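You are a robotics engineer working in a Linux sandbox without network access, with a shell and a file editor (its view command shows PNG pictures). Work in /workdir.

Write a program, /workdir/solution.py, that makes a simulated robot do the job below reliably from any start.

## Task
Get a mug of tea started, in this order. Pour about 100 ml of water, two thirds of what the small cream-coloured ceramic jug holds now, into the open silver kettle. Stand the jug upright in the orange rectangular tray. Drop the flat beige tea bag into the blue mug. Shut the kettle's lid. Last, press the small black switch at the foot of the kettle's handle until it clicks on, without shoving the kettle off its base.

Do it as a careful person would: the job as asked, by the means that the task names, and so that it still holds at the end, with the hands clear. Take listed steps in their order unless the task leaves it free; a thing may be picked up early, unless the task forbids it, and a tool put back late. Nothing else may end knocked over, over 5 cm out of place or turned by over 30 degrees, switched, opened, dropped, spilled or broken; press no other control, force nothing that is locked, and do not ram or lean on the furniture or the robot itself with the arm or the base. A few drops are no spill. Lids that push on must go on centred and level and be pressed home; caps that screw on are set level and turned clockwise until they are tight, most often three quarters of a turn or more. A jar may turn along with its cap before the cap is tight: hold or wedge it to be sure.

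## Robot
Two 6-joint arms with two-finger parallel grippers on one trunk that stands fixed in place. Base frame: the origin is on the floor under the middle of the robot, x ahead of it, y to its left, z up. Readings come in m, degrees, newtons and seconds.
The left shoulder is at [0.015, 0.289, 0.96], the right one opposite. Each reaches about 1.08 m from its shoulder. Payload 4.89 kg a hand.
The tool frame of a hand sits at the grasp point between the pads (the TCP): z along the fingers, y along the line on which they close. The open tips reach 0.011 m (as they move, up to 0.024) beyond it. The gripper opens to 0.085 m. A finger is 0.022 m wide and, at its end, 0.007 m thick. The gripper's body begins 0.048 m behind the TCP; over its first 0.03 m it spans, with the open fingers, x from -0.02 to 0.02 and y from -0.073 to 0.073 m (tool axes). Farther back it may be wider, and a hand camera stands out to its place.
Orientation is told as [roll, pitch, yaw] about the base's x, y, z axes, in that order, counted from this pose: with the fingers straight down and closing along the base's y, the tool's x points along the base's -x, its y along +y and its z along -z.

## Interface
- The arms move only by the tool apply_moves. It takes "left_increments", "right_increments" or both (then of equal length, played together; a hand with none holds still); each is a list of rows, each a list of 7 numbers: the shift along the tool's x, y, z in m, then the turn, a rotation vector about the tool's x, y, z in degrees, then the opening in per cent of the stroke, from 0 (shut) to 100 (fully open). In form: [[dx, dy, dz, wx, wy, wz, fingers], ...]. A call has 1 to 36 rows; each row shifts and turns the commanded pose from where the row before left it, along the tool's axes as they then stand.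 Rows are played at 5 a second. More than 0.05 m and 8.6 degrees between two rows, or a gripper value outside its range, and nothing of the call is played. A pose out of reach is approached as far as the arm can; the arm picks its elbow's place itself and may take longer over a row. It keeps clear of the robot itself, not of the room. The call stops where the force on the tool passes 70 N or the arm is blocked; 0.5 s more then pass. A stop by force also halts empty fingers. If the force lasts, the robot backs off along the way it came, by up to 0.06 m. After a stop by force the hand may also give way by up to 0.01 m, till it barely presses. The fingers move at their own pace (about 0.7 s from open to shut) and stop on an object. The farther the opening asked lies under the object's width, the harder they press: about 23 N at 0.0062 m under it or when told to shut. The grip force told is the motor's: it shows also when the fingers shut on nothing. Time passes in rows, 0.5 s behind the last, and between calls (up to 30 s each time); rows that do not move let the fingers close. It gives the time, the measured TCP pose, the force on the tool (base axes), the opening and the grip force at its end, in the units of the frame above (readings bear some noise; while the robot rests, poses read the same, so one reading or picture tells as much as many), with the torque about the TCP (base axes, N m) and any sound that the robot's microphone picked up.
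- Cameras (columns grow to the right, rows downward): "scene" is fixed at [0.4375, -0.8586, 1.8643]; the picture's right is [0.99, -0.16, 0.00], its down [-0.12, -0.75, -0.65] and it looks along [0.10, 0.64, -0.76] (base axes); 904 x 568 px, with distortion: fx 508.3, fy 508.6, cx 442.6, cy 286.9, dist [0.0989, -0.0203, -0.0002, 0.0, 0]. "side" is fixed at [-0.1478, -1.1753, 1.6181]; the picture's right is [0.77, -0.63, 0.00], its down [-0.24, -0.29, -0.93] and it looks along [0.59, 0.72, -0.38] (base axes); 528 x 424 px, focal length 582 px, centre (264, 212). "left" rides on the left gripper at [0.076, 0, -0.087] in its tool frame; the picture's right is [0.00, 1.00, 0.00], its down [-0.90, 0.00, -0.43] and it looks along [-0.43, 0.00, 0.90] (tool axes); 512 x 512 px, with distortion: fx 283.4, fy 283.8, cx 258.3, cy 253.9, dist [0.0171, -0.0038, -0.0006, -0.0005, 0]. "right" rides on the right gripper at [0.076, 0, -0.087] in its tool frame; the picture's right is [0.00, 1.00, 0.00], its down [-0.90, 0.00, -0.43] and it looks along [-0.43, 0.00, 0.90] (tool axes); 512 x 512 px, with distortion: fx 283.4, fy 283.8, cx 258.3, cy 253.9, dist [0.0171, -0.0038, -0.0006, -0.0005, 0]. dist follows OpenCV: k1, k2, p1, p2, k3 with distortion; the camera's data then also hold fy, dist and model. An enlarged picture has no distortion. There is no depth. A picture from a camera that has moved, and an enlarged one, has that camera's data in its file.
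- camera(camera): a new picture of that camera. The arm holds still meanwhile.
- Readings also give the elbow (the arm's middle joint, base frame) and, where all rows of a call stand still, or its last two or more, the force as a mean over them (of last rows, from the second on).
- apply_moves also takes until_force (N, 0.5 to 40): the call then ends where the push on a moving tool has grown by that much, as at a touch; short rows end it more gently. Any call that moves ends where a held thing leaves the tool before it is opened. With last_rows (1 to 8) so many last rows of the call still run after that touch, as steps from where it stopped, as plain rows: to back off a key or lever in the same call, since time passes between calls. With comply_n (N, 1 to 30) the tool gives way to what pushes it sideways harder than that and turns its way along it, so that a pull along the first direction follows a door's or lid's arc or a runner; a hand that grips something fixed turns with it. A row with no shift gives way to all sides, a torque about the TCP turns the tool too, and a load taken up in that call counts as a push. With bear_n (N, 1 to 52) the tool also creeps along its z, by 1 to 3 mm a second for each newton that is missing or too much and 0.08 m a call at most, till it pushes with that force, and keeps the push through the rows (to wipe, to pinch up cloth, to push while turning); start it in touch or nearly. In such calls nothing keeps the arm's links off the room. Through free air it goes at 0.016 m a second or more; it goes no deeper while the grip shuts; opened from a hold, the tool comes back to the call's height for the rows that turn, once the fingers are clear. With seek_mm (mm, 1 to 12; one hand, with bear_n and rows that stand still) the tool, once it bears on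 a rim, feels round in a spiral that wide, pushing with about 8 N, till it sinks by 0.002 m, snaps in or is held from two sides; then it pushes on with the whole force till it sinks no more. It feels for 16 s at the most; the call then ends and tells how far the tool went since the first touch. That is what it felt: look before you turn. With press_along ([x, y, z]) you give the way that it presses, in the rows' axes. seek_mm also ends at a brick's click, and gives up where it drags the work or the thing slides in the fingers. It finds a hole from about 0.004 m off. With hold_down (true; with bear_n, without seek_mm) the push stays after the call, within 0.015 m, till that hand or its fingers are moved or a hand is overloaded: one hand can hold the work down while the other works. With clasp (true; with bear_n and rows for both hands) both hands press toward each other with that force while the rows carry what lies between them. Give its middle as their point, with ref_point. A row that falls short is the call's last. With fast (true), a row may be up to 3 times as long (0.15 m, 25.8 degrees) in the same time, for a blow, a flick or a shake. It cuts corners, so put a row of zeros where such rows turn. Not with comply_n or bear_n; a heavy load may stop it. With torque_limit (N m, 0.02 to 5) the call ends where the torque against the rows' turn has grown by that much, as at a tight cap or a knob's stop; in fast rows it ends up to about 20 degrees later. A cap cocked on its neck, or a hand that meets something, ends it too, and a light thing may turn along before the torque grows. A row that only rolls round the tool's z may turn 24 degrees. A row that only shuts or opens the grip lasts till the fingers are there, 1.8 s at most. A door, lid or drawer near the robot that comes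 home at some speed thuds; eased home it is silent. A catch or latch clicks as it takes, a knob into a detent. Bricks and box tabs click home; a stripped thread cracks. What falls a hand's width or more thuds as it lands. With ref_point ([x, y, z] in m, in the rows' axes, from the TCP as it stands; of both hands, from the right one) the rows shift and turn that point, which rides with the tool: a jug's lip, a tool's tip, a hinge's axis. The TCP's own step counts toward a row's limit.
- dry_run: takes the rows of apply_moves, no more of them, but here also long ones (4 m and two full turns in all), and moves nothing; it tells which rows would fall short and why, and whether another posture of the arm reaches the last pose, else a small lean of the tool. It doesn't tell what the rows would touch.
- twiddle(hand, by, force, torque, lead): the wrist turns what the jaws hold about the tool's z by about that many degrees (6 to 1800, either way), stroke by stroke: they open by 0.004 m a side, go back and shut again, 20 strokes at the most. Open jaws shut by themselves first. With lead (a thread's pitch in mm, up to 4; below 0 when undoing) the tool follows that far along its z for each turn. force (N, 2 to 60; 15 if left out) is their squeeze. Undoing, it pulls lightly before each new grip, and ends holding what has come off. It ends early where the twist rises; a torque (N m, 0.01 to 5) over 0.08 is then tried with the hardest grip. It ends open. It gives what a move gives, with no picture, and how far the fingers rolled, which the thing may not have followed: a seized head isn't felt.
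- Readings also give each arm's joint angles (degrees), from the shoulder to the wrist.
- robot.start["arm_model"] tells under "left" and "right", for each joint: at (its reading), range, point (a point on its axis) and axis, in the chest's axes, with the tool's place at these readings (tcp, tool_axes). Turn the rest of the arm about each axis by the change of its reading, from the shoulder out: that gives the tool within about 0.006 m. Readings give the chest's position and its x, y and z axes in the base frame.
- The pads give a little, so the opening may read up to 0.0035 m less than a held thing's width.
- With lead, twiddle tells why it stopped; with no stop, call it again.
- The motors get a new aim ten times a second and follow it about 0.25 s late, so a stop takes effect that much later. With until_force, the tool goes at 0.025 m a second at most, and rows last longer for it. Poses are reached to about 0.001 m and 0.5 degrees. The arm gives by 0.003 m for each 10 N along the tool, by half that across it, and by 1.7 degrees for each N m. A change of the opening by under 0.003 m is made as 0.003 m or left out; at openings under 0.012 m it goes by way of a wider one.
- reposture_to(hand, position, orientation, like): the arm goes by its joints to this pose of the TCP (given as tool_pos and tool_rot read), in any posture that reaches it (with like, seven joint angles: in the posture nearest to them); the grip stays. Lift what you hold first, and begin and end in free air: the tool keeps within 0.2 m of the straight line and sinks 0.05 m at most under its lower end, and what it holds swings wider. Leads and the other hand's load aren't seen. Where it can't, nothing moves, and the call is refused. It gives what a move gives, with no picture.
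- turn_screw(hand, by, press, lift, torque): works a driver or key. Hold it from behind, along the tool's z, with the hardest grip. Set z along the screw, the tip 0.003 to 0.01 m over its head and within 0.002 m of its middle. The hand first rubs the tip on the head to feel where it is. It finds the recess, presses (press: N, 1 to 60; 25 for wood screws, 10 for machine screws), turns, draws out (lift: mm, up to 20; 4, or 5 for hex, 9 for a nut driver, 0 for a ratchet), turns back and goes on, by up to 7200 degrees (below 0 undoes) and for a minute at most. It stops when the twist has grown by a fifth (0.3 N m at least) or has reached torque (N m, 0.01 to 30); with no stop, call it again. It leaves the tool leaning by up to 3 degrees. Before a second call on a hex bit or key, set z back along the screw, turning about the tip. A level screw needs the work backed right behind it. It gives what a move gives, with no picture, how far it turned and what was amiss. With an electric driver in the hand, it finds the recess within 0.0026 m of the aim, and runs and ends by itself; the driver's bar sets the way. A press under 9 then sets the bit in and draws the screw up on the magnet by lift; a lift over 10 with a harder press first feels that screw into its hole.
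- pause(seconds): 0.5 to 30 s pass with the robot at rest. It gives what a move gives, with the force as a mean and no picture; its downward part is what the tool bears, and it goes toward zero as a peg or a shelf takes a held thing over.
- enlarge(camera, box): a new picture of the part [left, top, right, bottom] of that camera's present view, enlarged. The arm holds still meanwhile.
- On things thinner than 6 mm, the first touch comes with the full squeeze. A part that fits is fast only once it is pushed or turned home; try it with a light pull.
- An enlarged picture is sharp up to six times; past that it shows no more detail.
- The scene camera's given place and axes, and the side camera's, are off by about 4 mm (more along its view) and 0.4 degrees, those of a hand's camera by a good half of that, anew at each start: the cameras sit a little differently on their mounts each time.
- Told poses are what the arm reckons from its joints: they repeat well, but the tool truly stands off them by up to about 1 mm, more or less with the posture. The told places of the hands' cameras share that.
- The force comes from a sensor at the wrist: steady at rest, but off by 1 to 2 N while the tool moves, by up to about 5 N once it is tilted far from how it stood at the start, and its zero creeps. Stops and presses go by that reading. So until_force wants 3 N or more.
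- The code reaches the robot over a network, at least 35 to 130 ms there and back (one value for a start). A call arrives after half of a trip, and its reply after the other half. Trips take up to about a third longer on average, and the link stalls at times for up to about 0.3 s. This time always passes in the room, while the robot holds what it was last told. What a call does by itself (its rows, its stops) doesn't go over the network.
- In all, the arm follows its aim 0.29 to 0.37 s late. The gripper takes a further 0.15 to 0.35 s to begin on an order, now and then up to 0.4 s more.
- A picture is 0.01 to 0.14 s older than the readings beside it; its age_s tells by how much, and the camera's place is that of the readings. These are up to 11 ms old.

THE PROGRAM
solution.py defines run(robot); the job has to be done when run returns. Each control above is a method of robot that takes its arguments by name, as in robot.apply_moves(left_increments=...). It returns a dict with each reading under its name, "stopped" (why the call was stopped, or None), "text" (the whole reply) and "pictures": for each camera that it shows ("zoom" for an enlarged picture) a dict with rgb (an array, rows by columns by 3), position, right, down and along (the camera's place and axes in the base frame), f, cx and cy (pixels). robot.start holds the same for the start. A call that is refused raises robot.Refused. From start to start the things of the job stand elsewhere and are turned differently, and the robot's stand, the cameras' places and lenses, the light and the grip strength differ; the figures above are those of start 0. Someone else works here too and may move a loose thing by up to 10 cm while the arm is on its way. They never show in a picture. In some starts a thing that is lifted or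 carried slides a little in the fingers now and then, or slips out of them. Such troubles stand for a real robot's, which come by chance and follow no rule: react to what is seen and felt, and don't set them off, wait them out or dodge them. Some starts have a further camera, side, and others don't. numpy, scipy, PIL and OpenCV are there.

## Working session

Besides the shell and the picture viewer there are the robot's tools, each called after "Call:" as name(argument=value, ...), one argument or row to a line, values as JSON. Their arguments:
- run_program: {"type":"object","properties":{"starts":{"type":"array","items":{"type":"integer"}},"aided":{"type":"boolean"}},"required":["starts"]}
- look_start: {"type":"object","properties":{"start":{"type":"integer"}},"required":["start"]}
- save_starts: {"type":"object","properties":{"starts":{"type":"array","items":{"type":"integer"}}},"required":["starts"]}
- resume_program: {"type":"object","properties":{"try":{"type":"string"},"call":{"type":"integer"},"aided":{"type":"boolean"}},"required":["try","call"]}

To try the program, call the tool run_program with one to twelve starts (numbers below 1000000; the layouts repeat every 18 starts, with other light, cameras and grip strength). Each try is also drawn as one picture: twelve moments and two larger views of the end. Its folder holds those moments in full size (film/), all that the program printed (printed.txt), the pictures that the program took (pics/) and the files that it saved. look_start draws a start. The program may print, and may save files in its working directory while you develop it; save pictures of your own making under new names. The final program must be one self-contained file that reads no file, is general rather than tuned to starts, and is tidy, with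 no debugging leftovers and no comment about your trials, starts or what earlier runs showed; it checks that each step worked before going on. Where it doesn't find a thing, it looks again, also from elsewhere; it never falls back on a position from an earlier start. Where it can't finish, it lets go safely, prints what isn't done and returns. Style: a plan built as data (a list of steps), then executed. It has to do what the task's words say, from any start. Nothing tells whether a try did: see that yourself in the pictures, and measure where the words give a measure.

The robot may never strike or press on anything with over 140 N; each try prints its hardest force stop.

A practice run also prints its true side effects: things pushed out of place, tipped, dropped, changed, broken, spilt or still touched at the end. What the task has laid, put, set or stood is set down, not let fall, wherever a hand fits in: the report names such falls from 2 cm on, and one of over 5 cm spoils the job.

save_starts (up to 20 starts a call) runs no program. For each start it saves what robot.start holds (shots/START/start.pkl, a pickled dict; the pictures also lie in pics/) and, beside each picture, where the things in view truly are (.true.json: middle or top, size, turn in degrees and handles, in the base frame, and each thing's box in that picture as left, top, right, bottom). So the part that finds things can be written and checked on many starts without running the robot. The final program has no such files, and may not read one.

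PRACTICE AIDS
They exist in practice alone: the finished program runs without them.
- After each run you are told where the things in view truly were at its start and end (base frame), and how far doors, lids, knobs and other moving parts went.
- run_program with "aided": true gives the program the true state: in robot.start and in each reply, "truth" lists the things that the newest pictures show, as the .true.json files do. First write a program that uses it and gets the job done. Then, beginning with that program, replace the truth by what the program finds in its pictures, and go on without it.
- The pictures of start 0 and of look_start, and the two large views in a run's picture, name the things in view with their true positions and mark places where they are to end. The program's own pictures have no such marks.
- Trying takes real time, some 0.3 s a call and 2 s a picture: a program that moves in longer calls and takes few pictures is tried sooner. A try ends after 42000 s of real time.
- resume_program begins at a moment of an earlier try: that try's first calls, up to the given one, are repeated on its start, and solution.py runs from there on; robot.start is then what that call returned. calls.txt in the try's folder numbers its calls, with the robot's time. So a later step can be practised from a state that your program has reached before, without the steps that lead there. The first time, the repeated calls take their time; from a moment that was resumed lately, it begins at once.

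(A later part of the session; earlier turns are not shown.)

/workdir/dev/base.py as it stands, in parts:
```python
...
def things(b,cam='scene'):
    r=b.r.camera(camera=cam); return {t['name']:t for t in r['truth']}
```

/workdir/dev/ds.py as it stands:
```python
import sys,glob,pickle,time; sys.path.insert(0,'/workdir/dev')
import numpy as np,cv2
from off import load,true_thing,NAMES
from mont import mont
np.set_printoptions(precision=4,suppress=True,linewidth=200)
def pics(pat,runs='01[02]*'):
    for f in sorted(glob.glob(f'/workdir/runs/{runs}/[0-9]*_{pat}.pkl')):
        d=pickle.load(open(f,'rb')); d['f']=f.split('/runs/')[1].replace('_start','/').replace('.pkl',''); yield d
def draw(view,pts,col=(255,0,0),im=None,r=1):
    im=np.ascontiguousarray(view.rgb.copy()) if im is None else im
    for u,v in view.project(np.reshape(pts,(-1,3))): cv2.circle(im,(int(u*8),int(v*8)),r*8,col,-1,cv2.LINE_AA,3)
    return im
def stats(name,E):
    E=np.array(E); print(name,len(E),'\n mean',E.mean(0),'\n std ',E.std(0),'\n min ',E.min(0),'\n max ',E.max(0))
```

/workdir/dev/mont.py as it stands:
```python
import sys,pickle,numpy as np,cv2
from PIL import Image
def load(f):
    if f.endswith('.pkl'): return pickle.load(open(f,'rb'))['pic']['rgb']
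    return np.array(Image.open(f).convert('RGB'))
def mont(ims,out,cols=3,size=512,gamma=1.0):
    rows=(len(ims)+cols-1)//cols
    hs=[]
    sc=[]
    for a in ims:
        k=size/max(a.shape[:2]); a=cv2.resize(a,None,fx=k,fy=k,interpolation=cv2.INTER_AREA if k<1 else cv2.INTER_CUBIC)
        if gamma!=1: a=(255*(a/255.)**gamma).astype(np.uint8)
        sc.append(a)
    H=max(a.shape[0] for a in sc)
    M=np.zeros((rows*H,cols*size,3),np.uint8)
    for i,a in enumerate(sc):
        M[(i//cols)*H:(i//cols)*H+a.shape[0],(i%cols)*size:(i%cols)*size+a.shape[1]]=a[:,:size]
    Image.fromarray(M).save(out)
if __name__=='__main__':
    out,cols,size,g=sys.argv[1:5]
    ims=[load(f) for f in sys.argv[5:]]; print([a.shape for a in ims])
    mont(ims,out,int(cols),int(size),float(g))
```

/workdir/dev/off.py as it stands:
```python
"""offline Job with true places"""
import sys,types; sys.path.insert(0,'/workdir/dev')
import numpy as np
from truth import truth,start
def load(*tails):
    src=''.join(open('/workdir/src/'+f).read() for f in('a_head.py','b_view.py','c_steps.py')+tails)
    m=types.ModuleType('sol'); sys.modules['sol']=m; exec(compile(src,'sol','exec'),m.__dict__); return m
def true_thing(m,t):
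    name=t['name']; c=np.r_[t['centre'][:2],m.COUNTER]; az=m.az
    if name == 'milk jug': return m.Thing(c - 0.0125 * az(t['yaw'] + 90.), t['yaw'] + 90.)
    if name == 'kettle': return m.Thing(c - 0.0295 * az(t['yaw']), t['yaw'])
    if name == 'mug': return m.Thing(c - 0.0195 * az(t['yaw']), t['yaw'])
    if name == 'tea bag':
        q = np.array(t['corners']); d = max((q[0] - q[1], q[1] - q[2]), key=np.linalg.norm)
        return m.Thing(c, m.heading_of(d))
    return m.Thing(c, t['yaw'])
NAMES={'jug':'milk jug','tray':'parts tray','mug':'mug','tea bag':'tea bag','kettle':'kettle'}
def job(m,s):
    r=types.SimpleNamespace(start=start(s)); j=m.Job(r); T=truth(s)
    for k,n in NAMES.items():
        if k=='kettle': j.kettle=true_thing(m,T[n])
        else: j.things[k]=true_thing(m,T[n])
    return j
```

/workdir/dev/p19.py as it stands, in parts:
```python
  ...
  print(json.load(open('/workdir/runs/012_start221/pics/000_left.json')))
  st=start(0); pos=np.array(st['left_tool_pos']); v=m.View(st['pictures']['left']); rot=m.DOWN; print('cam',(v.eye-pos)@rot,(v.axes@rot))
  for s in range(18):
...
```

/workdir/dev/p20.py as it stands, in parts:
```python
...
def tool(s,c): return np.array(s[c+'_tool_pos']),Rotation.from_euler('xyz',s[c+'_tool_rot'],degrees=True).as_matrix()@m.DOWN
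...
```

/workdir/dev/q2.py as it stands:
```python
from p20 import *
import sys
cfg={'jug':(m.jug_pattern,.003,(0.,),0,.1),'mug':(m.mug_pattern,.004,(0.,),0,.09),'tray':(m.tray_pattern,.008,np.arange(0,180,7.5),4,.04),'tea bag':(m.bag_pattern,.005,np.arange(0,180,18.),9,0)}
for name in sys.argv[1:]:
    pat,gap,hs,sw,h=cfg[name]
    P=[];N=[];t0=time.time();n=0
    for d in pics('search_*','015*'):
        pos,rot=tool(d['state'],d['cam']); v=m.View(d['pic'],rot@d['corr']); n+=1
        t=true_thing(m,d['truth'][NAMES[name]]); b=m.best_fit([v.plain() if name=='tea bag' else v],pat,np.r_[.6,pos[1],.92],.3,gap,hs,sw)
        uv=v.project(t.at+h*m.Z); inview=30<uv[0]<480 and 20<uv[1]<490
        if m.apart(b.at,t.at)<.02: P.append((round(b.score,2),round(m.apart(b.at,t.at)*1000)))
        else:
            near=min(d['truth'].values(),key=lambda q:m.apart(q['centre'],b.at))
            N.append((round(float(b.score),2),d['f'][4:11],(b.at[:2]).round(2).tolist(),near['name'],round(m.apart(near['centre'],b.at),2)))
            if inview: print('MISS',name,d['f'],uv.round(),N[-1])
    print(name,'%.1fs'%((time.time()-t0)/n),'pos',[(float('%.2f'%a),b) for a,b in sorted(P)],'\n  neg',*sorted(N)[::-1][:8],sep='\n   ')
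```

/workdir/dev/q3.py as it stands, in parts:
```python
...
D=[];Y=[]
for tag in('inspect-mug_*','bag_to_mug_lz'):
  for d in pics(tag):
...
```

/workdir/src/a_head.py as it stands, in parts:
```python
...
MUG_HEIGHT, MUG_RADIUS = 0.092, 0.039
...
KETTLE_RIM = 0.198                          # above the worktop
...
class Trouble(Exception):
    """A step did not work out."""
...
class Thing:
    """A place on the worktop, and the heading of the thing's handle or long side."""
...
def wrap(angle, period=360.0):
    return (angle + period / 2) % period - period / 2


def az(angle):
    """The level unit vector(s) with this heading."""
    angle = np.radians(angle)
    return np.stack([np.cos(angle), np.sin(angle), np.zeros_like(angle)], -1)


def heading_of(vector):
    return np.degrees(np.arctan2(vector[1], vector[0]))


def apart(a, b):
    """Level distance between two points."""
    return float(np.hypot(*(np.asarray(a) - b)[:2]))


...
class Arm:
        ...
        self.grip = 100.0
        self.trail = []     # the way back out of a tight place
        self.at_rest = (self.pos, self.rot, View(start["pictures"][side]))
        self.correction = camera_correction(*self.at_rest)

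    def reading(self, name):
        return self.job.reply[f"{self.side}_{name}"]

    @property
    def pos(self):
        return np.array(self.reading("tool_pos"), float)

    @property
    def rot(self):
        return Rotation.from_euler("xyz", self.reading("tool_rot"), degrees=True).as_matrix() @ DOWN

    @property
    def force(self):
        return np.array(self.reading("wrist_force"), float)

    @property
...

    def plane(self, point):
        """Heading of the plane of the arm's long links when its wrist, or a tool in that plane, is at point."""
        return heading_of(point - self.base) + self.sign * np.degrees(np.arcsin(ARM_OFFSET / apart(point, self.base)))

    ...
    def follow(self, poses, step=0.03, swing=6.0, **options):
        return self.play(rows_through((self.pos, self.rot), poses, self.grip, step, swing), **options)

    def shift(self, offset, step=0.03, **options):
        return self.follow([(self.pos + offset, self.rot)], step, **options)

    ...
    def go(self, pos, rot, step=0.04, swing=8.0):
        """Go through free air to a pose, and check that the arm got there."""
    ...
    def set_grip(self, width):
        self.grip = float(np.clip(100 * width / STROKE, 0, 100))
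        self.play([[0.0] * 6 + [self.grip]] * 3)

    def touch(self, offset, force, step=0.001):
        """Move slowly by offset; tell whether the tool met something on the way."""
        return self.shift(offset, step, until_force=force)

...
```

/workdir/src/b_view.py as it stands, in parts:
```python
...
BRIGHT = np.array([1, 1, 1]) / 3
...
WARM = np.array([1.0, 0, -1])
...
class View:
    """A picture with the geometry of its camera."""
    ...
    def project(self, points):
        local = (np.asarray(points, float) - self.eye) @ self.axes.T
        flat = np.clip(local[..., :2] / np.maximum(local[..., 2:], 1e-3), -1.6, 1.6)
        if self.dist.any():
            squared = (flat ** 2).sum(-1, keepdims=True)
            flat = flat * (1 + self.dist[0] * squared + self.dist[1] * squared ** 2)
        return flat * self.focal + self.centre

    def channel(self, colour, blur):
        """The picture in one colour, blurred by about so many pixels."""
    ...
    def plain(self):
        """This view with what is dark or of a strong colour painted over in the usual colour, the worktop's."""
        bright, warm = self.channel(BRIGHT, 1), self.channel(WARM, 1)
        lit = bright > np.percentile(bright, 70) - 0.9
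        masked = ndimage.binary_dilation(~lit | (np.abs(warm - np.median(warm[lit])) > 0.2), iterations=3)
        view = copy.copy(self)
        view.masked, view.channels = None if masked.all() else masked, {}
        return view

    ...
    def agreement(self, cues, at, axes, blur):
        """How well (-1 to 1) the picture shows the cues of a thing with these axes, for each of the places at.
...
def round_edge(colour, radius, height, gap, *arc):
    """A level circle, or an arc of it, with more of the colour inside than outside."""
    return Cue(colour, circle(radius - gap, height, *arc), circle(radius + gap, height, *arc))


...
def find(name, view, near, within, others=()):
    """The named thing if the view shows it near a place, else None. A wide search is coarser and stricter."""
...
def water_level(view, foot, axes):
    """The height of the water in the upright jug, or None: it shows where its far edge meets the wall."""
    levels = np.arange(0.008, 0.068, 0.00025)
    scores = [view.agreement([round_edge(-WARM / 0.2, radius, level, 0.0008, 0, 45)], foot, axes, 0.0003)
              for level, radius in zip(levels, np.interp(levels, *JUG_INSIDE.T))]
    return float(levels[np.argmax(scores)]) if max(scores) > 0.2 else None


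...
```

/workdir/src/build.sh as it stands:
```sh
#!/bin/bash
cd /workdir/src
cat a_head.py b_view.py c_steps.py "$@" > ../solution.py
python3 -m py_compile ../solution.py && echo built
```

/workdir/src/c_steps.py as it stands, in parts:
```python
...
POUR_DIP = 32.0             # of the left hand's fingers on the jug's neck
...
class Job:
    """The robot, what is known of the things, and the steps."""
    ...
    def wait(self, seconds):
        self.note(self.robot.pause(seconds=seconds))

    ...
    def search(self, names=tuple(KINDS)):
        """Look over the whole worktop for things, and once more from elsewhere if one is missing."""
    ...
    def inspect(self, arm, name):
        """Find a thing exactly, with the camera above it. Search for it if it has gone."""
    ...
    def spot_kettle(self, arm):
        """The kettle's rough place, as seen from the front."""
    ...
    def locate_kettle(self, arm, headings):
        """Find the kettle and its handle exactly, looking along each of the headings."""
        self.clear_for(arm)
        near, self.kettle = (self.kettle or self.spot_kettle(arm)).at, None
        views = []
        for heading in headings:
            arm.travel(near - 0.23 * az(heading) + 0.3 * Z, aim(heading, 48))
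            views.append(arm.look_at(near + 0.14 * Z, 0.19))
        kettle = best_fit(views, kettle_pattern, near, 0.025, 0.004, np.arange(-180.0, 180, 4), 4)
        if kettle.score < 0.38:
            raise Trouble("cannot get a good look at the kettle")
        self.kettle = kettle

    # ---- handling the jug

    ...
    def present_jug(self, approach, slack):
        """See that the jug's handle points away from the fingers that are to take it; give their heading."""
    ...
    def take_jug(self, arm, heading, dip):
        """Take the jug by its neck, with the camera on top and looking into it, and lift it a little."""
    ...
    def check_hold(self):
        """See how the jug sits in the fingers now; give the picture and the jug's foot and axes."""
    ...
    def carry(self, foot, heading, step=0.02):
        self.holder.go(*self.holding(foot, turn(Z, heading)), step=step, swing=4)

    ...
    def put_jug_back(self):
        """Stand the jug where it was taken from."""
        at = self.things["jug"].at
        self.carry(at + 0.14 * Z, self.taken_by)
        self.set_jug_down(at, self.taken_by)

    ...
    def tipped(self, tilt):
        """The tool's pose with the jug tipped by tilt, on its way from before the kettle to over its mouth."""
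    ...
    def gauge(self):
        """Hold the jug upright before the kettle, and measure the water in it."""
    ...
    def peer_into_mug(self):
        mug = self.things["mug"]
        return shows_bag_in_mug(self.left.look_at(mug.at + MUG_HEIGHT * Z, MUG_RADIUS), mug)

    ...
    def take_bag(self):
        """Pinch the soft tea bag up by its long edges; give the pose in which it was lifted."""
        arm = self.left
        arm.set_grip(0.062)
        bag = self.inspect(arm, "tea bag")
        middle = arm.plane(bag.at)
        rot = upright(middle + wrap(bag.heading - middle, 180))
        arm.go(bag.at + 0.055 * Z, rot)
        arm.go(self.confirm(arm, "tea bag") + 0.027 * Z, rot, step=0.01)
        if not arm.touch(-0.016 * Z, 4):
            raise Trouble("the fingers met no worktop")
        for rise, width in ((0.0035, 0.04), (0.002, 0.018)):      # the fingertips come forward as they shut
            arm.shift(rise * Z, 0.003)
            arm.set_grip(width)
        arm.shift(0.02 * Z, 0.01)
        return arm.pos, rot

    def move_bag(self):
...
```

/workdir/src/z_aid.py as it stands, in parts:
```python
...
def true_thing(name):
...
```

```bash
cd /workdir/dev; cat > q5.py <<'E'
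from ds import *
m=load()
ims=[]
for d in pics('*','016_start302'):
    n=int(d['f'][8:11])
    if n==3 or ('bag' in d['f'] or 'mug' in d['f']):
        print(d['f'][8:],d['state']['t'],d['state']['left_opening'],d['state']['left_gripper_force'],d['truth'].get('tea bag',{}).get('centre'),'tea bag' in d['seen'])
        if n==3 or 'bag' in d['f'] or len(ims) in(3,4,7,8): ims.append(d['pic']['rgb'])
mont(ims[:12],'/workdir/view/a.png',6,260)
E
python3 q5.py; grep -n -i "tea bag\|left the\|slip" ../runs/016_start302/printed.txt | head
```

```text
003_scan_lz 15.8 0.0853 0.1 [0.55, 0.03, 0.924] True
033_inspect-mug_lz 241.5 0.0853 0.0 [0.55, 0.03, 0.924] True
034_peer_into_mug_lz 241.5 0.0853 0.0 [0.55, 0.03, 0.924] True
035_inspect-bag_lz 249.0 0.0624 0.1 [0.55, 0.03, 0.924] True
036_confirm-bag_lz 250.5 0.0624 0.1 [0.55, 0.03, 0.924] True
037_inspect-mug_lz 273.0 0.0176 0.1 [0.58, 0.169, 0.932] True
038_peer_into_mug_lz 279.2 0.0435 0.1 [0.58, 0.169, 0.932] True
039_peer_into_mug_lz 284.9 0.0848 0.0 [0.58, 0.169, 0.932] True
040_inspect-mug_lz 286.9 0.0848 0.1 [0.58, 0.169, 0.932] True
041_peer_into_mug_lz 286.9 0.0848 0.1 [0.58, 0.169, 0.932] True
042_inspect-bag_lz 294.3 0.062 0.0 [0.58, 0.169, 0.932] True
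047_inspect-bag_lz 322.8 0.062 0.1 [0.58, 0.169, 0.932] True
048_confirm-bag_lz 324.0 0.062 0.1 [0.58, 0.169, 0.932] True
049_inspect-mug_lz 340.5 0.0181 0.0 [0.578, 0.168, 0.931] True
050_peer_into_mug_lz 346.8 0.044 0.1 [0.578, 0.168, 0.931] True
051_peer_into_mug_lz 352.2 0.0848 0.1 [0.578, 0.168, 0.931] True
052_inspect-mug_lz 354.3 0.0848 0.2 [0.578, 0.168, 0.931] True
053_peer_into_mug_lz 354.3 0.0848 0.2 [0.578, 0.168, 0.931] True
054_inspect-bag_lz 361.0 0.062 0.0 [0.578, 0.168, 0.931] True
055_confirm-bag_lz 363.1 0.062 0.0 [0.578, 0.168, 0.931] True
056_inspect-mug_lz 379.8 0.0181 0.0 [0.573, 0.447, 1.084] True
057_peer_into_mug_lz 385.9 0.044 0.0 [0.536, 0.427, 0.94] True
058_inspect-mug_lz 388.0 0.044 0.1 [0.536, 0.427, 0.94] True
059_peer_into_mug_lz 388.0 0.044 0.1 [0.536, 0.427, 0.94] True
5:Done: drop the tea bag into the mug
```

View /workdir/view/a.png

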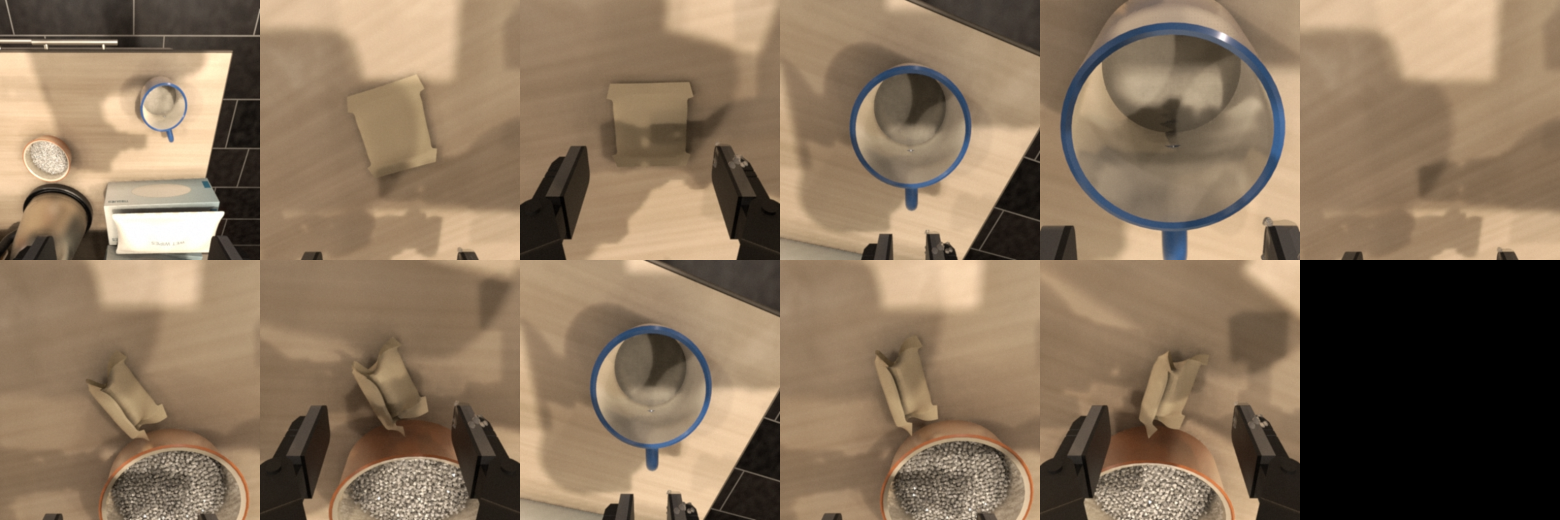

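```bash
cd /workdir/dev; cat > q6.py <<'E'
from ds import *
ims=[]
for d in pics('bag_to_mug_l','01[02]*'):
    s=d['state']; print(d['f'][:11],s['left_opening'],s['left_gripper_force'],round(d['truth']['tea bag']['centre'][2]-s['left_tool_pos'][2],3),end=' | ')
    ims.append(d['pic']['rgb'][230:400,170:340])
print(); print(open('/workdir/runs/014_start218/printed.txt').read()[:1200])
mont(ims[:16],'/workdir/view/a.png',8,200)
from p20 import *
d=next(pics('scan_lz','016_start302')); d=list(pics('scan_lz','016_start302'))[1]; pos,rot=tool(d['state'],'left'); v=m.View(d['pic'],rot@d['corr'])
b=m.find('tea bag',v,np.array([.54,.38,.92]),.25); print(b, v.project(b.at), v.rgb[int(v.project(b.at)[1]),int(v.project(b.at)[0])])
E
python3 q6.py
```

```text
010/205/024 0.0088 30.4 -0.013 | 010/206/028 0.0129 32.7 -0.014 | 010/207/026 0.0097 21.7 -0.012 | 010/217/026 0.0116 16.2 -0.017 | 012/216/026 0.0094 29.7 -0.02 | 012/218/026 0.0084 41.9 -0.019 | 012/219/026 0.0104 13.8 -0.019 | 012/220/027 0.0092 31.9 -0.019 | 012/221/026 0.0096 28.9 -0.015 | 012/222/027 0.014 21.6 -0.014 | 012/224/028 0.0084 34.7 -0.009 | 012/226/026 0.0088 31.5 -0.02 | 012/227/026 0.0096 33.3 -0.018 | 012/229/026 0.0101 34.2 -0.016 | 012/231/026 0.0088 29.7 -0.02 | 012/233/024 0.0096 24.3 -0.018 | 
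held 0.026 [0.5499 0.0301 0.9842] 0.0252 0.3 [0.553, 0.032, 0.971]
moved [0.5499 0.0306 0.9839] 0.0252 0.1 [0.553, 0.032, 0.97]
let go [0.5504 0.0301 0.9775] 0.0624 0.1 [0.553, 0.032, 0.927]
held 0.02 [0.5527 0.0326 0.9835] 0.0184 0.6 [0.555, 0.034, 0.969]
moved [0.5525 0.0323 0.9837] 0.0184 0.7 [0.555, 0.033, 0.969]
let go [0.5528 0.0322 0.9778] 0.0616 0.1 [0.556, 0.035, 0.927]
held 0.015 [0.5566 0.0352 0.9843] 0.0163 5.7 [0.556, 0.037, 0.966]
moved [0.556  0.035  0.9842] 0.0161 5.4 [0.555, 0.037, 0.966]
let go [0.556  0.035  0.9786] 0.0619 0.0 [0.555, 0.038, 0.927]

Thing(at=array([0.4705, 0.5373, 0.92  ]), heading=np.float64(172.5), score=np.float64(0.6893332269456651)) [425.9832 127.0118] [253 241 197]
```

View /workdir/view/a.png

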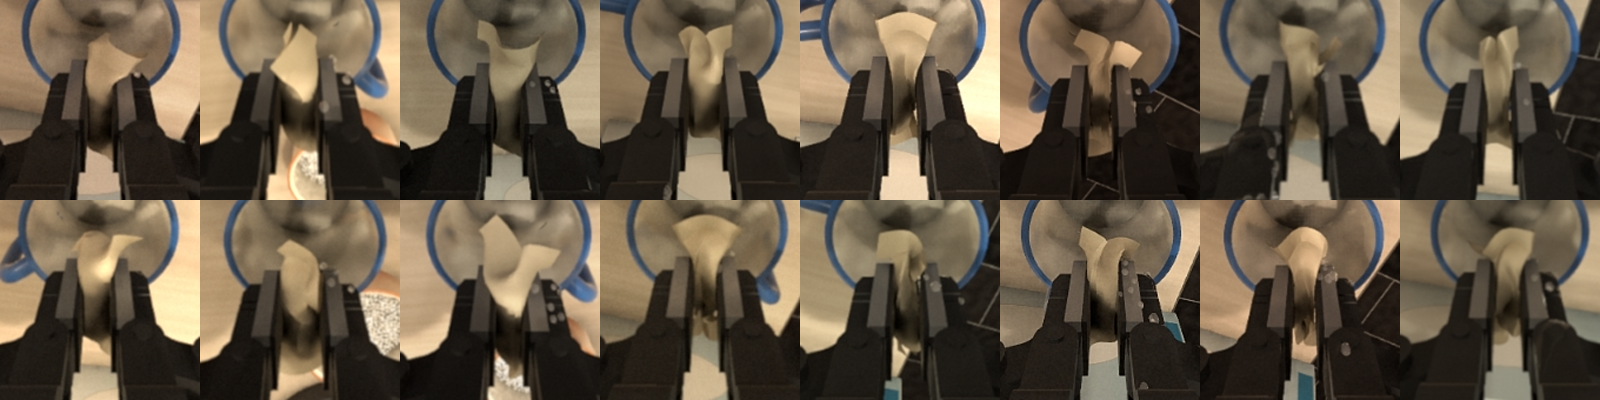

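```bash
cd /workdir/src; python3 - <<'E'
s=open('b_view.py').read()
s=s.replace('''        """This view with what is dark or of a strong colour painted over in the usual colour, the worktop's."""
        bright, warm = self.channel(BRIGHT, 1), self.channel(WARM, 1)
        lit = bright > np.percentile(bright, 70) - 0.9
        masked = ndimage.binary_dilation(~lit | (np.abs(warm - np.median(warm[lit])) > 0.2), iterations=3)
''','''        """This view with what is dark, glaring or of a strong colour painted over in the worktop's colour."""
        bright, warm = self.channel(BRIGHT, 1), self.channel(WARM, 1)
        lit = bright > np.percentile(bright, 70) - 0.9
        strong = np.abs(warm - np.median(warm[lit])) > 0.2
        masked = ndimage.binary_dilation(~lit | strong | (self.rgb.max(-1) > 249), iterations=3)
''')
open('b_view.py','w').write(s)
s=open('c_steps.py').read()
s=s.replace('''        for rise, width in ((0.0035, 0.04), (0.002, 0.018)):      # the fingertips come forward as they shut
            arm.shift(rise * Z, 0.003)
            arm.set_grip(width)
        arm.shift(0.02 * Z, 0.01)
        return arm.pos, rot
''','''        for rise, width in ((0.0035, 0.04), (0.0025, 0.0175)):      # the fingertips come forward as they shut
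            arm.shift(rise * Z, 0.003)
            arm.set_grip(width)
        for width in (0.014, 0.0105, 0.007, 0.0035):
            if arm.squeeze < 3:
                arm.set_grip(width)
        arm.shift(0.02 * Z, 0.01)
        if arm.squeeze < 1:
            raise Trouble("the fingers missed the tea bag")
        return arm.pos, rot
''')
s=s.replace('''        near, self.kettle = (self.kettle or self.spot_kettle(arm)).at, None
''','''        known, self.kettle = self.kettle, None
        near = (known or self.spot_kettle(arm)).at
''').replace('''            raise Trouble("cannot get a good look at the kettle")
''','''            raise Trouble("cannot get a good look at the kettle")
        if known and apart(known.at, kettle.at) < 0.008:
            kettle = Thing((known.at + kettle.at) / 2, kettle.heading + wrap(known.heading - kettle.heading) / 2)
''')
open('c_steps.py','w').write(s)
s=open('a_head.py').read()
s=s.replace('''    def plane(self, point):''','''    @property
    def squeeze(self):
        return self.reading("gripper_force")

    def plane(self, point):''')
open('a_head.py','w').write(s)
E
cat > z_weigh.py <<'E'
def weigh(job, tag, n=14):
    a = job.left; at = job.things['jug'].at
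    job.carry(at + 0.14 * Z, job.taken_by); job.carry(at + 0.03 * Z, job.taken_by, 0.012); job.check_hold(); job.carry(at + 0.006 * Z, job.taken_by, 0.007)
    a.touch(-0.02 * Z, 4); low, rot = a.pos + 0.0005 * Z, a.rot
    def f():
        job.wait(0.6); return job.reply['left_mean force'][2]
    F = []
    for i in range(n):
        a.set_grip(0.072); F.append(f()); a.set_grip(0); a.follow([(low + 0.005 * Z, rot)], 0.005); F.append(f())
        if i < n - 1: a.follow([(low, rot)], 0.0025)
    F = np.array(F); d = np.r_[F[1:-1:2] - (F[:-2:2] + F[2::2]) / 2]
    print(tag, 'weight %.3f +- %.3f' % (-d.mean(), d.std() / len(d) ** .5), 'median %.3f' % -np.median(d))
    a.shift(0.015 * Z, 0.005); job.check_hold(); a.shift(0.17 * Z, 0.02)
def exp(job):
    a = job.left; job.search(); job.locate_kettle(a, (-35, 15))
    job.take_jug(a, job.present_jug(job.pouring_approach, 25), POUR_DIP); a.shift(0.17 * Z, 0.02)
    start = 45
    for end in (None, 70, 77, 84, 102):
        if end:
            a.follow([job.tipped(t) for t in np.linspace(4, start, 12)], step=0.018, swing=4)
            a.follow([job.tipped(t) for t in np.linspace(start, end, 36 if end == 70 else 18)]); job.wait(3)
            print('  reached', np.degrees(np.arccos((a.rot @ job.in_hand[1])[2, 2])).round(1))
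            a.follow([job.tipped(t) for t in np.linspace(end, 0, 20)], step=0.02, swing=5); start = end - 6
        a.go(*job.tipped(0), step=0.02, swing=4); job.wait(2); v, foot, axes = job.check_hold()
        weigh(job, 'tilt %s level %s lean %.1f' % (end, water_level(v, foot, axes), np.degrees(np.arccos(axes[2, 2]))))
def run(robot): exp(Job(robot))
E
./build.sh z_aid.py z_log.py z_weigh.py; cd ../dev; python3 q2.py 'tea bag' | tr '\n' ' ' | cut -c1-700; python3 - <<'E'
import pickle,glob
d=pickle.load(open(glob.glob('/workdir/runs/016_start304/01[0-9]_check_hold_lz.pkl')[0],'rb'))
for f in sorted(glob.glob('/workdir/runs/016_start304/01[0-9]_check_hold_lz.pkl'))[:2]:
    d=pickle.load(open(f,'rb')); print([k for k in d['state'] if 'force' in k])
print(d['truth']['milk jug'])
E
```

```text
built
MISS tea bag 015/309/001_search_rz [363. 233.] (0.65, '309/001', [0.49, -0.25], 'milk jug', 0.01) tea bag    2.3s    pos    [(0.6, 0), (0.61, 1), (0.65, 3), (0.68, 1), (0.69, 1), (0.7, 0), (0.72, 2), (0.72, 3), (0.74, 1), (0.76, 2), (0.81, 0), (0.88, 1)]       neg    (0.65, '309/001', [0.49, -0.25], 'milk jug', 0.01)    (0.46, '311/000', [0.57, -0.18], 'milk jug', 0.02)    (0.45, '307/002', [0.85, 0.25], 'kettle', 0.06)    (0.43, '317/000', [0.58, -0.19], 'milk jug', 0.02)    (0.43, '314/000', [0.44, -0.62], 'parts tray', 0.23)    (0.43, '311/002', [0.81, 0.13], 'kettle lid', 0.02)    (0.39, '317/002', [0.58, 0.47], 'mug', 0.03)    (0.39, '309/000', [0.5, -0.27], 'milk jug', 0.02) 
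['left_wrist_force', 'left_gripper_force', 'right_wrist_force', 'right_gripper_force']
['left_wrist_force', 'left_mean force', 'left_gripper_force', 'right_wrist_force', 'right_mean force', 'right_gripper_force']
{'name': 'milk jug', 'centre': [0.73, 0.239, 1.169], 'size': [0.071, 0.096, 0.101], 'yaw': -127.0, 'tilt': 0, 'foot_top_z': [1.118, 1.22]}
```

Call:
run_program(
  starts=[0,304],
  aided=true,
)

```text
start 0: the program ran to its end; ended at 915 s after 543 calls; force stops 0; side effects: milk jug is still touched; picture: runs/017_start0/film.png
truly, at the start (base frame, m): milk jug middle [0.526, -0.176, 0.971], turned -4.0 degrees; kettle middle [0.831, 0.099, 1.031], turned -78.0 degrees; parts tray middle [0.614, -0.518, 0.94], turned 68.0 degrees; tea bag middle [0.55, -0.02, 0.924]; mug middle [0.583, 0.374, 0.966], turned -72.0 degrees; kettle lid middle [0.836, 0.081, 1.177], turned to 82.0 degrees (shut 0.0, open 82.0); kettle switch middle [0.89, 0.038, 0.958], turned to -0.0 degrees (shut 0.0, open 14.0)
truly, at the end (base frame, m): milk jug middle [0.532, -0.194, 1.16], turned -132.0 degrees; kettle middle [0.831, 0.099, 1.031], turned -78.0 degrees; parts tray middle [0.614, -0.518, 0.94], turned 68.0 degrees; tea bag middle [0.55, -0.02, 0.924]; mug middle [0.583, 0.374, 0.966], turned -72.0 degrees; kettle lid middle [0.836, 0.081, 1.177], turned to 81.9 degrees (shut 0.0, open 82.0); kettle switch middle [0.89, 0.038, 0.958], turned to -0.0 degrees (shut 0.0, open 14.0); plastic cup middle [0.765, -0.122, 0.968], turned -90.0 degrees; teaspoon middle [0.75, -0.346, 0.923], turned -28.0 degrees; plastic cup middle [0.865, -0.178, 0.968], turned -90.0 degrees; sugar dish middle [0.655, 0.138, 0.939], turned -90.0 degrees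; tea box middle [0.885, -0.252, 0.957], turned -72.0 degrees; teaspoon middle [0.804, -0.391, 0.923], turned -42.0 degrees
truly, parts that move: kettle lid turns from 0 (shut) to 82 (open) degrees: 82 at the start, 81.9 to 82 on the way, 81.9 at the end; kettle switch turns from 0 (shut) to 14 (open) degrees: -0 at the start, -0 to -0 on the way, -0 at the end; glass cupboard door turns from 0 (shut) to 100 (open) degrees: 0 at the start, 0 to 0 on the way, 0 at the end; mug cupboard door turns from 0 (shut) to 100 (open) degrees: 0 at the start, 0 to 0 on the way, 0 at the end; cutlery drawer slides from 0 (shut) to 420 (open) mm: 0 at the start, 0 to 0 on the way, 0 at the end; utensil drawer slides from 0 (shut) to 420 (open) mm: 0 at the start, 0 to 0 on the way, 0 at the end
tilt None level 0.05250000000000004 lean 0.4 weight 3.515 +- 0.064 median 3.525
  reached 70.0
tilt 70 level 0.02900000000000002 lean 0.2 weight 2.974 +- 0.038 median 2.965
  reached 77.3
tilt 77 level 0.021250000000000012 lean 0.1 weight 2.732 +- 0.062 median 2.755
  reached 84.3
tilt 84 level 0.014000000000000005 lean 0.2 weight 2.600 +- 0.041 median 2.610
  reached 101.7
tilt 102 level None lean 3.7 weight 2.419 +- 0.050 median 2.385

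start 304: the program ran to its end; ended at 886 s after 543 calls; force stops 0; side effects: milk jug is still touched; picture: runs/017_start304/film.png
truly, at the start (base frame, m): milk jug middle [0.552, -0.153, 0.971], turned 120.0 degrees; kettle middle [0.831, 0.149, 1.031], turned -78.0 degrees; parts tray middle [0.561, -0.531, 0.94], turned 143.0 degrees; tea bag middle [0.55, 0.03, 0.924]; mug middle [0.53, 0.466, 0.966], turned 75.0 degrees; kettle lid middle [0.836, 0.13, 1.177], turned to 82.0 degrees (shut 0.0, open 82.0); kettle switch middle [0.89, 0.088, 0.958], turned to -0.0 degrees (shut 0.0, open 14.0)
truly, at the end (base frame, m): milk jug middle [0.575, -0.153, 1.159], turned -125.0 degrees; kettle middle [0.831, 0.149, 1.031], turned -78.0 degrees; parts tray middle [0.561, -0.531, 0.94], turned 143.0 degrees; tea bag middle [0.55, 0.03, 0.924]; mug middle [0.53, 0.466, 0.966], turned 75.0 degrees; kettle lid middle [0.836, 0.131, 1.177], turned to 81.9 degrees (shut 0.0, open 82.0); kettle switch middle [0.89, 0.088, 0.958], turned to -0.0 degrees (shut 0.0, open 14.0); plastic cup middle [0.765, -0.072, 0.968], turned -90.0 degrees; teaspoon middle [0.749, -0.296, 0.923], turned -28.0 degrees; plastic cup middle [0.865, -0.128, 0.968], turned -90.0 degrees; tea box middle [0.885, -0.202, 0.957], turned -72.0 degrees; sugar dish middle [0.655, 0.188, 0.939], turned -90.0 degrees; teaspoon middle [0.804, -0.341, 0.923], turned -42.0 degrees; lid middle [0.975, -0.053, 1.203], turned -80.0 degrees; lid middle [0.955, -0.272, 1.092], turned -78.0 degrees
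truly, parts that move: kettle lid turns from 0 (shut) to 82 (open) degrees: 82 at the start, 81.9 to 82 on the way, 81.9 at the end; kettle switch turns from 0 (shut) to 14 (open) degrees: -0 at the start, -0 to -0 on the way, -0 at the end; glass cupboard door turns from 0 (shut) to 100 (open) degrees: 0 at the start, 0 to 0 on the way, 0 at the end; cutlery drawer slides from 0 (shut) to 420 (open) mm: 0 at the start, 0 to 0 on the way, 0 at the end; utensil drawer slides from 0 (shut) to 420 (open) mm: 0 at the start, 0 to 0 on the way, 0 at the end
tilt None level 0.05075000000000004 lean 1.0 weight 3.524 +- 0.107 median 3.530
  reached 70.0
tilt 70 level 0.026000000000000016 lean 0.6 weight 2.936 +- 0.086 median 2.960
  reached 76.9
tilt 77 level 0.021500000000000012 lean 0.3 weight 2.599 +- 0.091 median 2.610
  reached 84.2
tilt 84 level 0.012250000000000004 lean 1.7 weight 2.468 +- 0.102 median 2.430
  reached 102.0
tilt 102 level None lean 14.5 weight 2.321 +- 0.106 median 2.305
```

```bash
cd /workdir/src; cat > z_mug.py <<'E'
def exp(job):
    a = job.left; job.search(); mug = job.inspect(a, 'mug'); job.peer_into_mug()
    job.take_jug(a, job.present_jug(job.pouring_approach, 25), POUR_DIP); a.shift(0.17 * Z, 0.02)
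    job.kettle = Thing(mug.at - (KETTLE_RIM - MUG_HEIGHT + 0.012) * Z + 0.006 * az(-78), -78)
    job.kettle.at += 0.05 * Z; job.gauge(); job.kettle.at -= 0.05 * Z; print('level', LOG['fits'][-1])
    a.go(*job.tipped(4), step=0.01)
    a.follow([job.tipped(t) for t in np.linspace(4, 48, 12)], step=0.018, swing=4)
    a.follow([job.tipped(t) for t in np.linspace(48, 104, 100)]); job.wait(6)
    a.follow([job.tipped(t) for t in np.linspace(104, 0, 26)], step=0.02, swing=5)
    a.shift(0.05 * Z); job.check_hold(); job.put_jug_back(); job.inspect(a, 'mug'); job.peer_into_mug()
    for d in (0.04 * Y, -0.08 * Y, 0.04 * Y - 0.05 * X):
        a.shift(d); job.peer_into_mug()
def run(robot): exp(Job(robot))
E
./build.sh z_aid.py z_log.py z_mug.py
```

```text
built
```

Call:
run_program(
  starts=[0],
  aided=true,
)

```text
start 0: the program ran to its end; ended at 188 s after 82 calls; force stops 0; side effects: none; picture: runs/018_start0/film.png
truly, at the start (base frame, m): milk jug middle [0.526, -0.176, 0.971], turned -4.0 degrees; kettle middle [0.831, 0.099, 1.031], turned -78.0 degrees; parts tray middle [0.614, -0.518, 0.94], turned 68.0 degrees; tea bag middle [0.55, -0.02, 0.924]; mug middle [0.583, 0.374, 0.966], turned -72.0 degrees; kettle lid middle [0.836, 0.081, 1.177], turned to 82.0 degrees (shut 0.0, open 82.0); kettle switch middle [0.89, 0.038, 0.958], turned to -0.0 degrees (shut 0.0, open 14.0)
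truly, at the end (base frame, m): milk jug middle [0.532, -0.195, 0.971], turned -133.0 degrees; kettle middle [0.831, 0.099, 1.031], turned -78.0 degrees; parts tray middle [0.614, -0.518, 0.94], turned 68.0 degrees; tea bag middle [0.55, -0.02, 0.924]; mug middle [0.583, 0.374, 0.966], turned -72.0 degrees; kettle lid middle [0.836, 0.081, 1.177], turned to 82.0 degrees (shut 0.0, open 82.0); kettle switch middle [0.89, 0.038, 0.958], turned to -0.0 degrees (shut 0.0, open 14.0); wipes pack middle [0.782, 0.405, 1.054], turned -88.0 degrees; tissue box middle [0.782, 0.395, 0.972], turned -87.0 degrees; sugar dish middle [0.655, 0.138, 0.939], turned -90.0 degrees; tissue box middle [0.942, 0.375, 1.062], turned -104.0 degrees; cutlery drawer middle [0.662, 0.2, 0.783], slid to 0.0 (shut 0.0, open 0.42); tissue box middle [0.945, 0.385, 0.969], turned -96.0 degrees; kettle base middle [0.825, 0.128, 0.931], turned -78.0 degrees
truly, parts that move: kettle lid turns from 0 (shut) to 82 (open) degrees: 82 at the start, 82 to 82 on the way, 82 at the end; kettle switch turns from 0 (shut) to 14 (open) degrees: -0 at the start, -0 to -0 on the way, -0 at the end; glass cupboard door turns from 0 (shut) to 100 (open) degrees: 0 at the start, 0 to 0 on the way, 0 at the end; mug cupboard door turns from 0 (shut) to 100 (open) degrees: 0 at the start, 0 to 0 on the way, 0 at the end; cutlery drawer slides from 0 (shut) to 420 (open) mm: 0 at the start, 0 to 0 on the way, 0 at the end; utensil drawer slides from 0 (shut) to 420 (open) mm: 0 at the start, 0 to 0 on the way, 0 at the end
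level LEVEL 0.0528 130
```

```bash
cd /workdir/dev; cat > q7.py <<'E'
from p20 import *
ds=list(pics('peer*','018*')); ims=[d['pic']['rgb'] for d in ds]+[d['pic']['rgb'] for d in pics('check_hold*','018*')][2:3]
mont(ims,'/workdir/view/a.png',6,260)
V=[m.View(d['pic'],tool(d['state'],'left')[1]@d['corr']) for d in ds]
t=true_thing(m,ds[0]['truth']['mug']); at=m.find('mug',V[1],t.at,.01).at
hs=np.arange(0,.07,.0005); rs=np.arange(.026,.039,.00025)
for name,vs in(('empty',V[:1]),('full',V[1:])):
  for col in(-m.BRIGHT/.2,-m.WARM/.1):
    S=sum(np.array([v.agreement([m.round_edge(col,r,0,.0006,m.heading_of(at-v.eye),100)],at+hs[:,None]*m.Z,np.eye(3),.0003) for r in rs]) for v in vs)/len(vs)
    i,j=np.unravel_index(S.argmax(),S.shape); print(name,rs[i].round(4),hs[j],S[i,j].round(2))
print(ds[0]['truth']['mug'])
E
python3 q7.py
```

```text
empty 0.0338 0.007 0.76
empty 0.0305 0.0475 0.07
full 0.034 0.0415 0.52
full 0.0342 0.0415 0.74
{'name': 'mug', 'centre': [0.583, 0.374, 0.966], 'size': [0.117, 0.078, 0.092], 'yaw': -72.0, 'tilt': 0, 'foot_top_z': [0.92, 1.012], 'handles': [[0.598, 0.325, 0.972]]}
```

View /workdir/view/a.png

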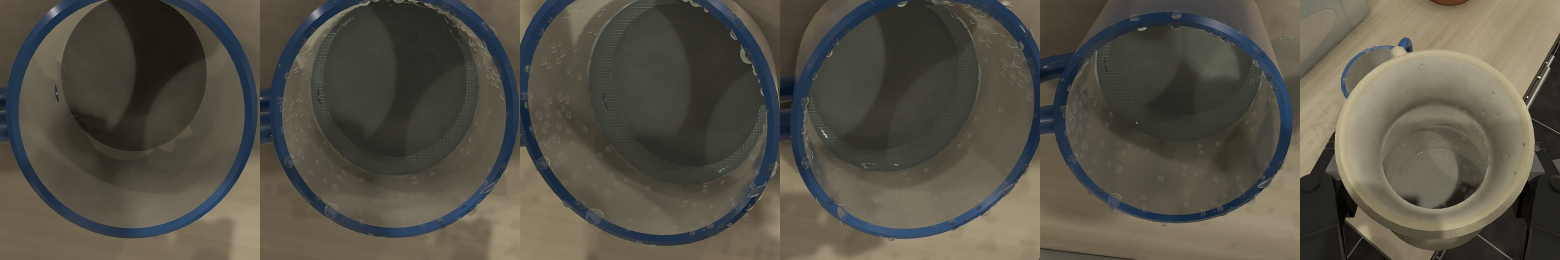

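```bash
cd /workdir/src; ./build.sh z_aid.py z_log.py
```

```text
built
```

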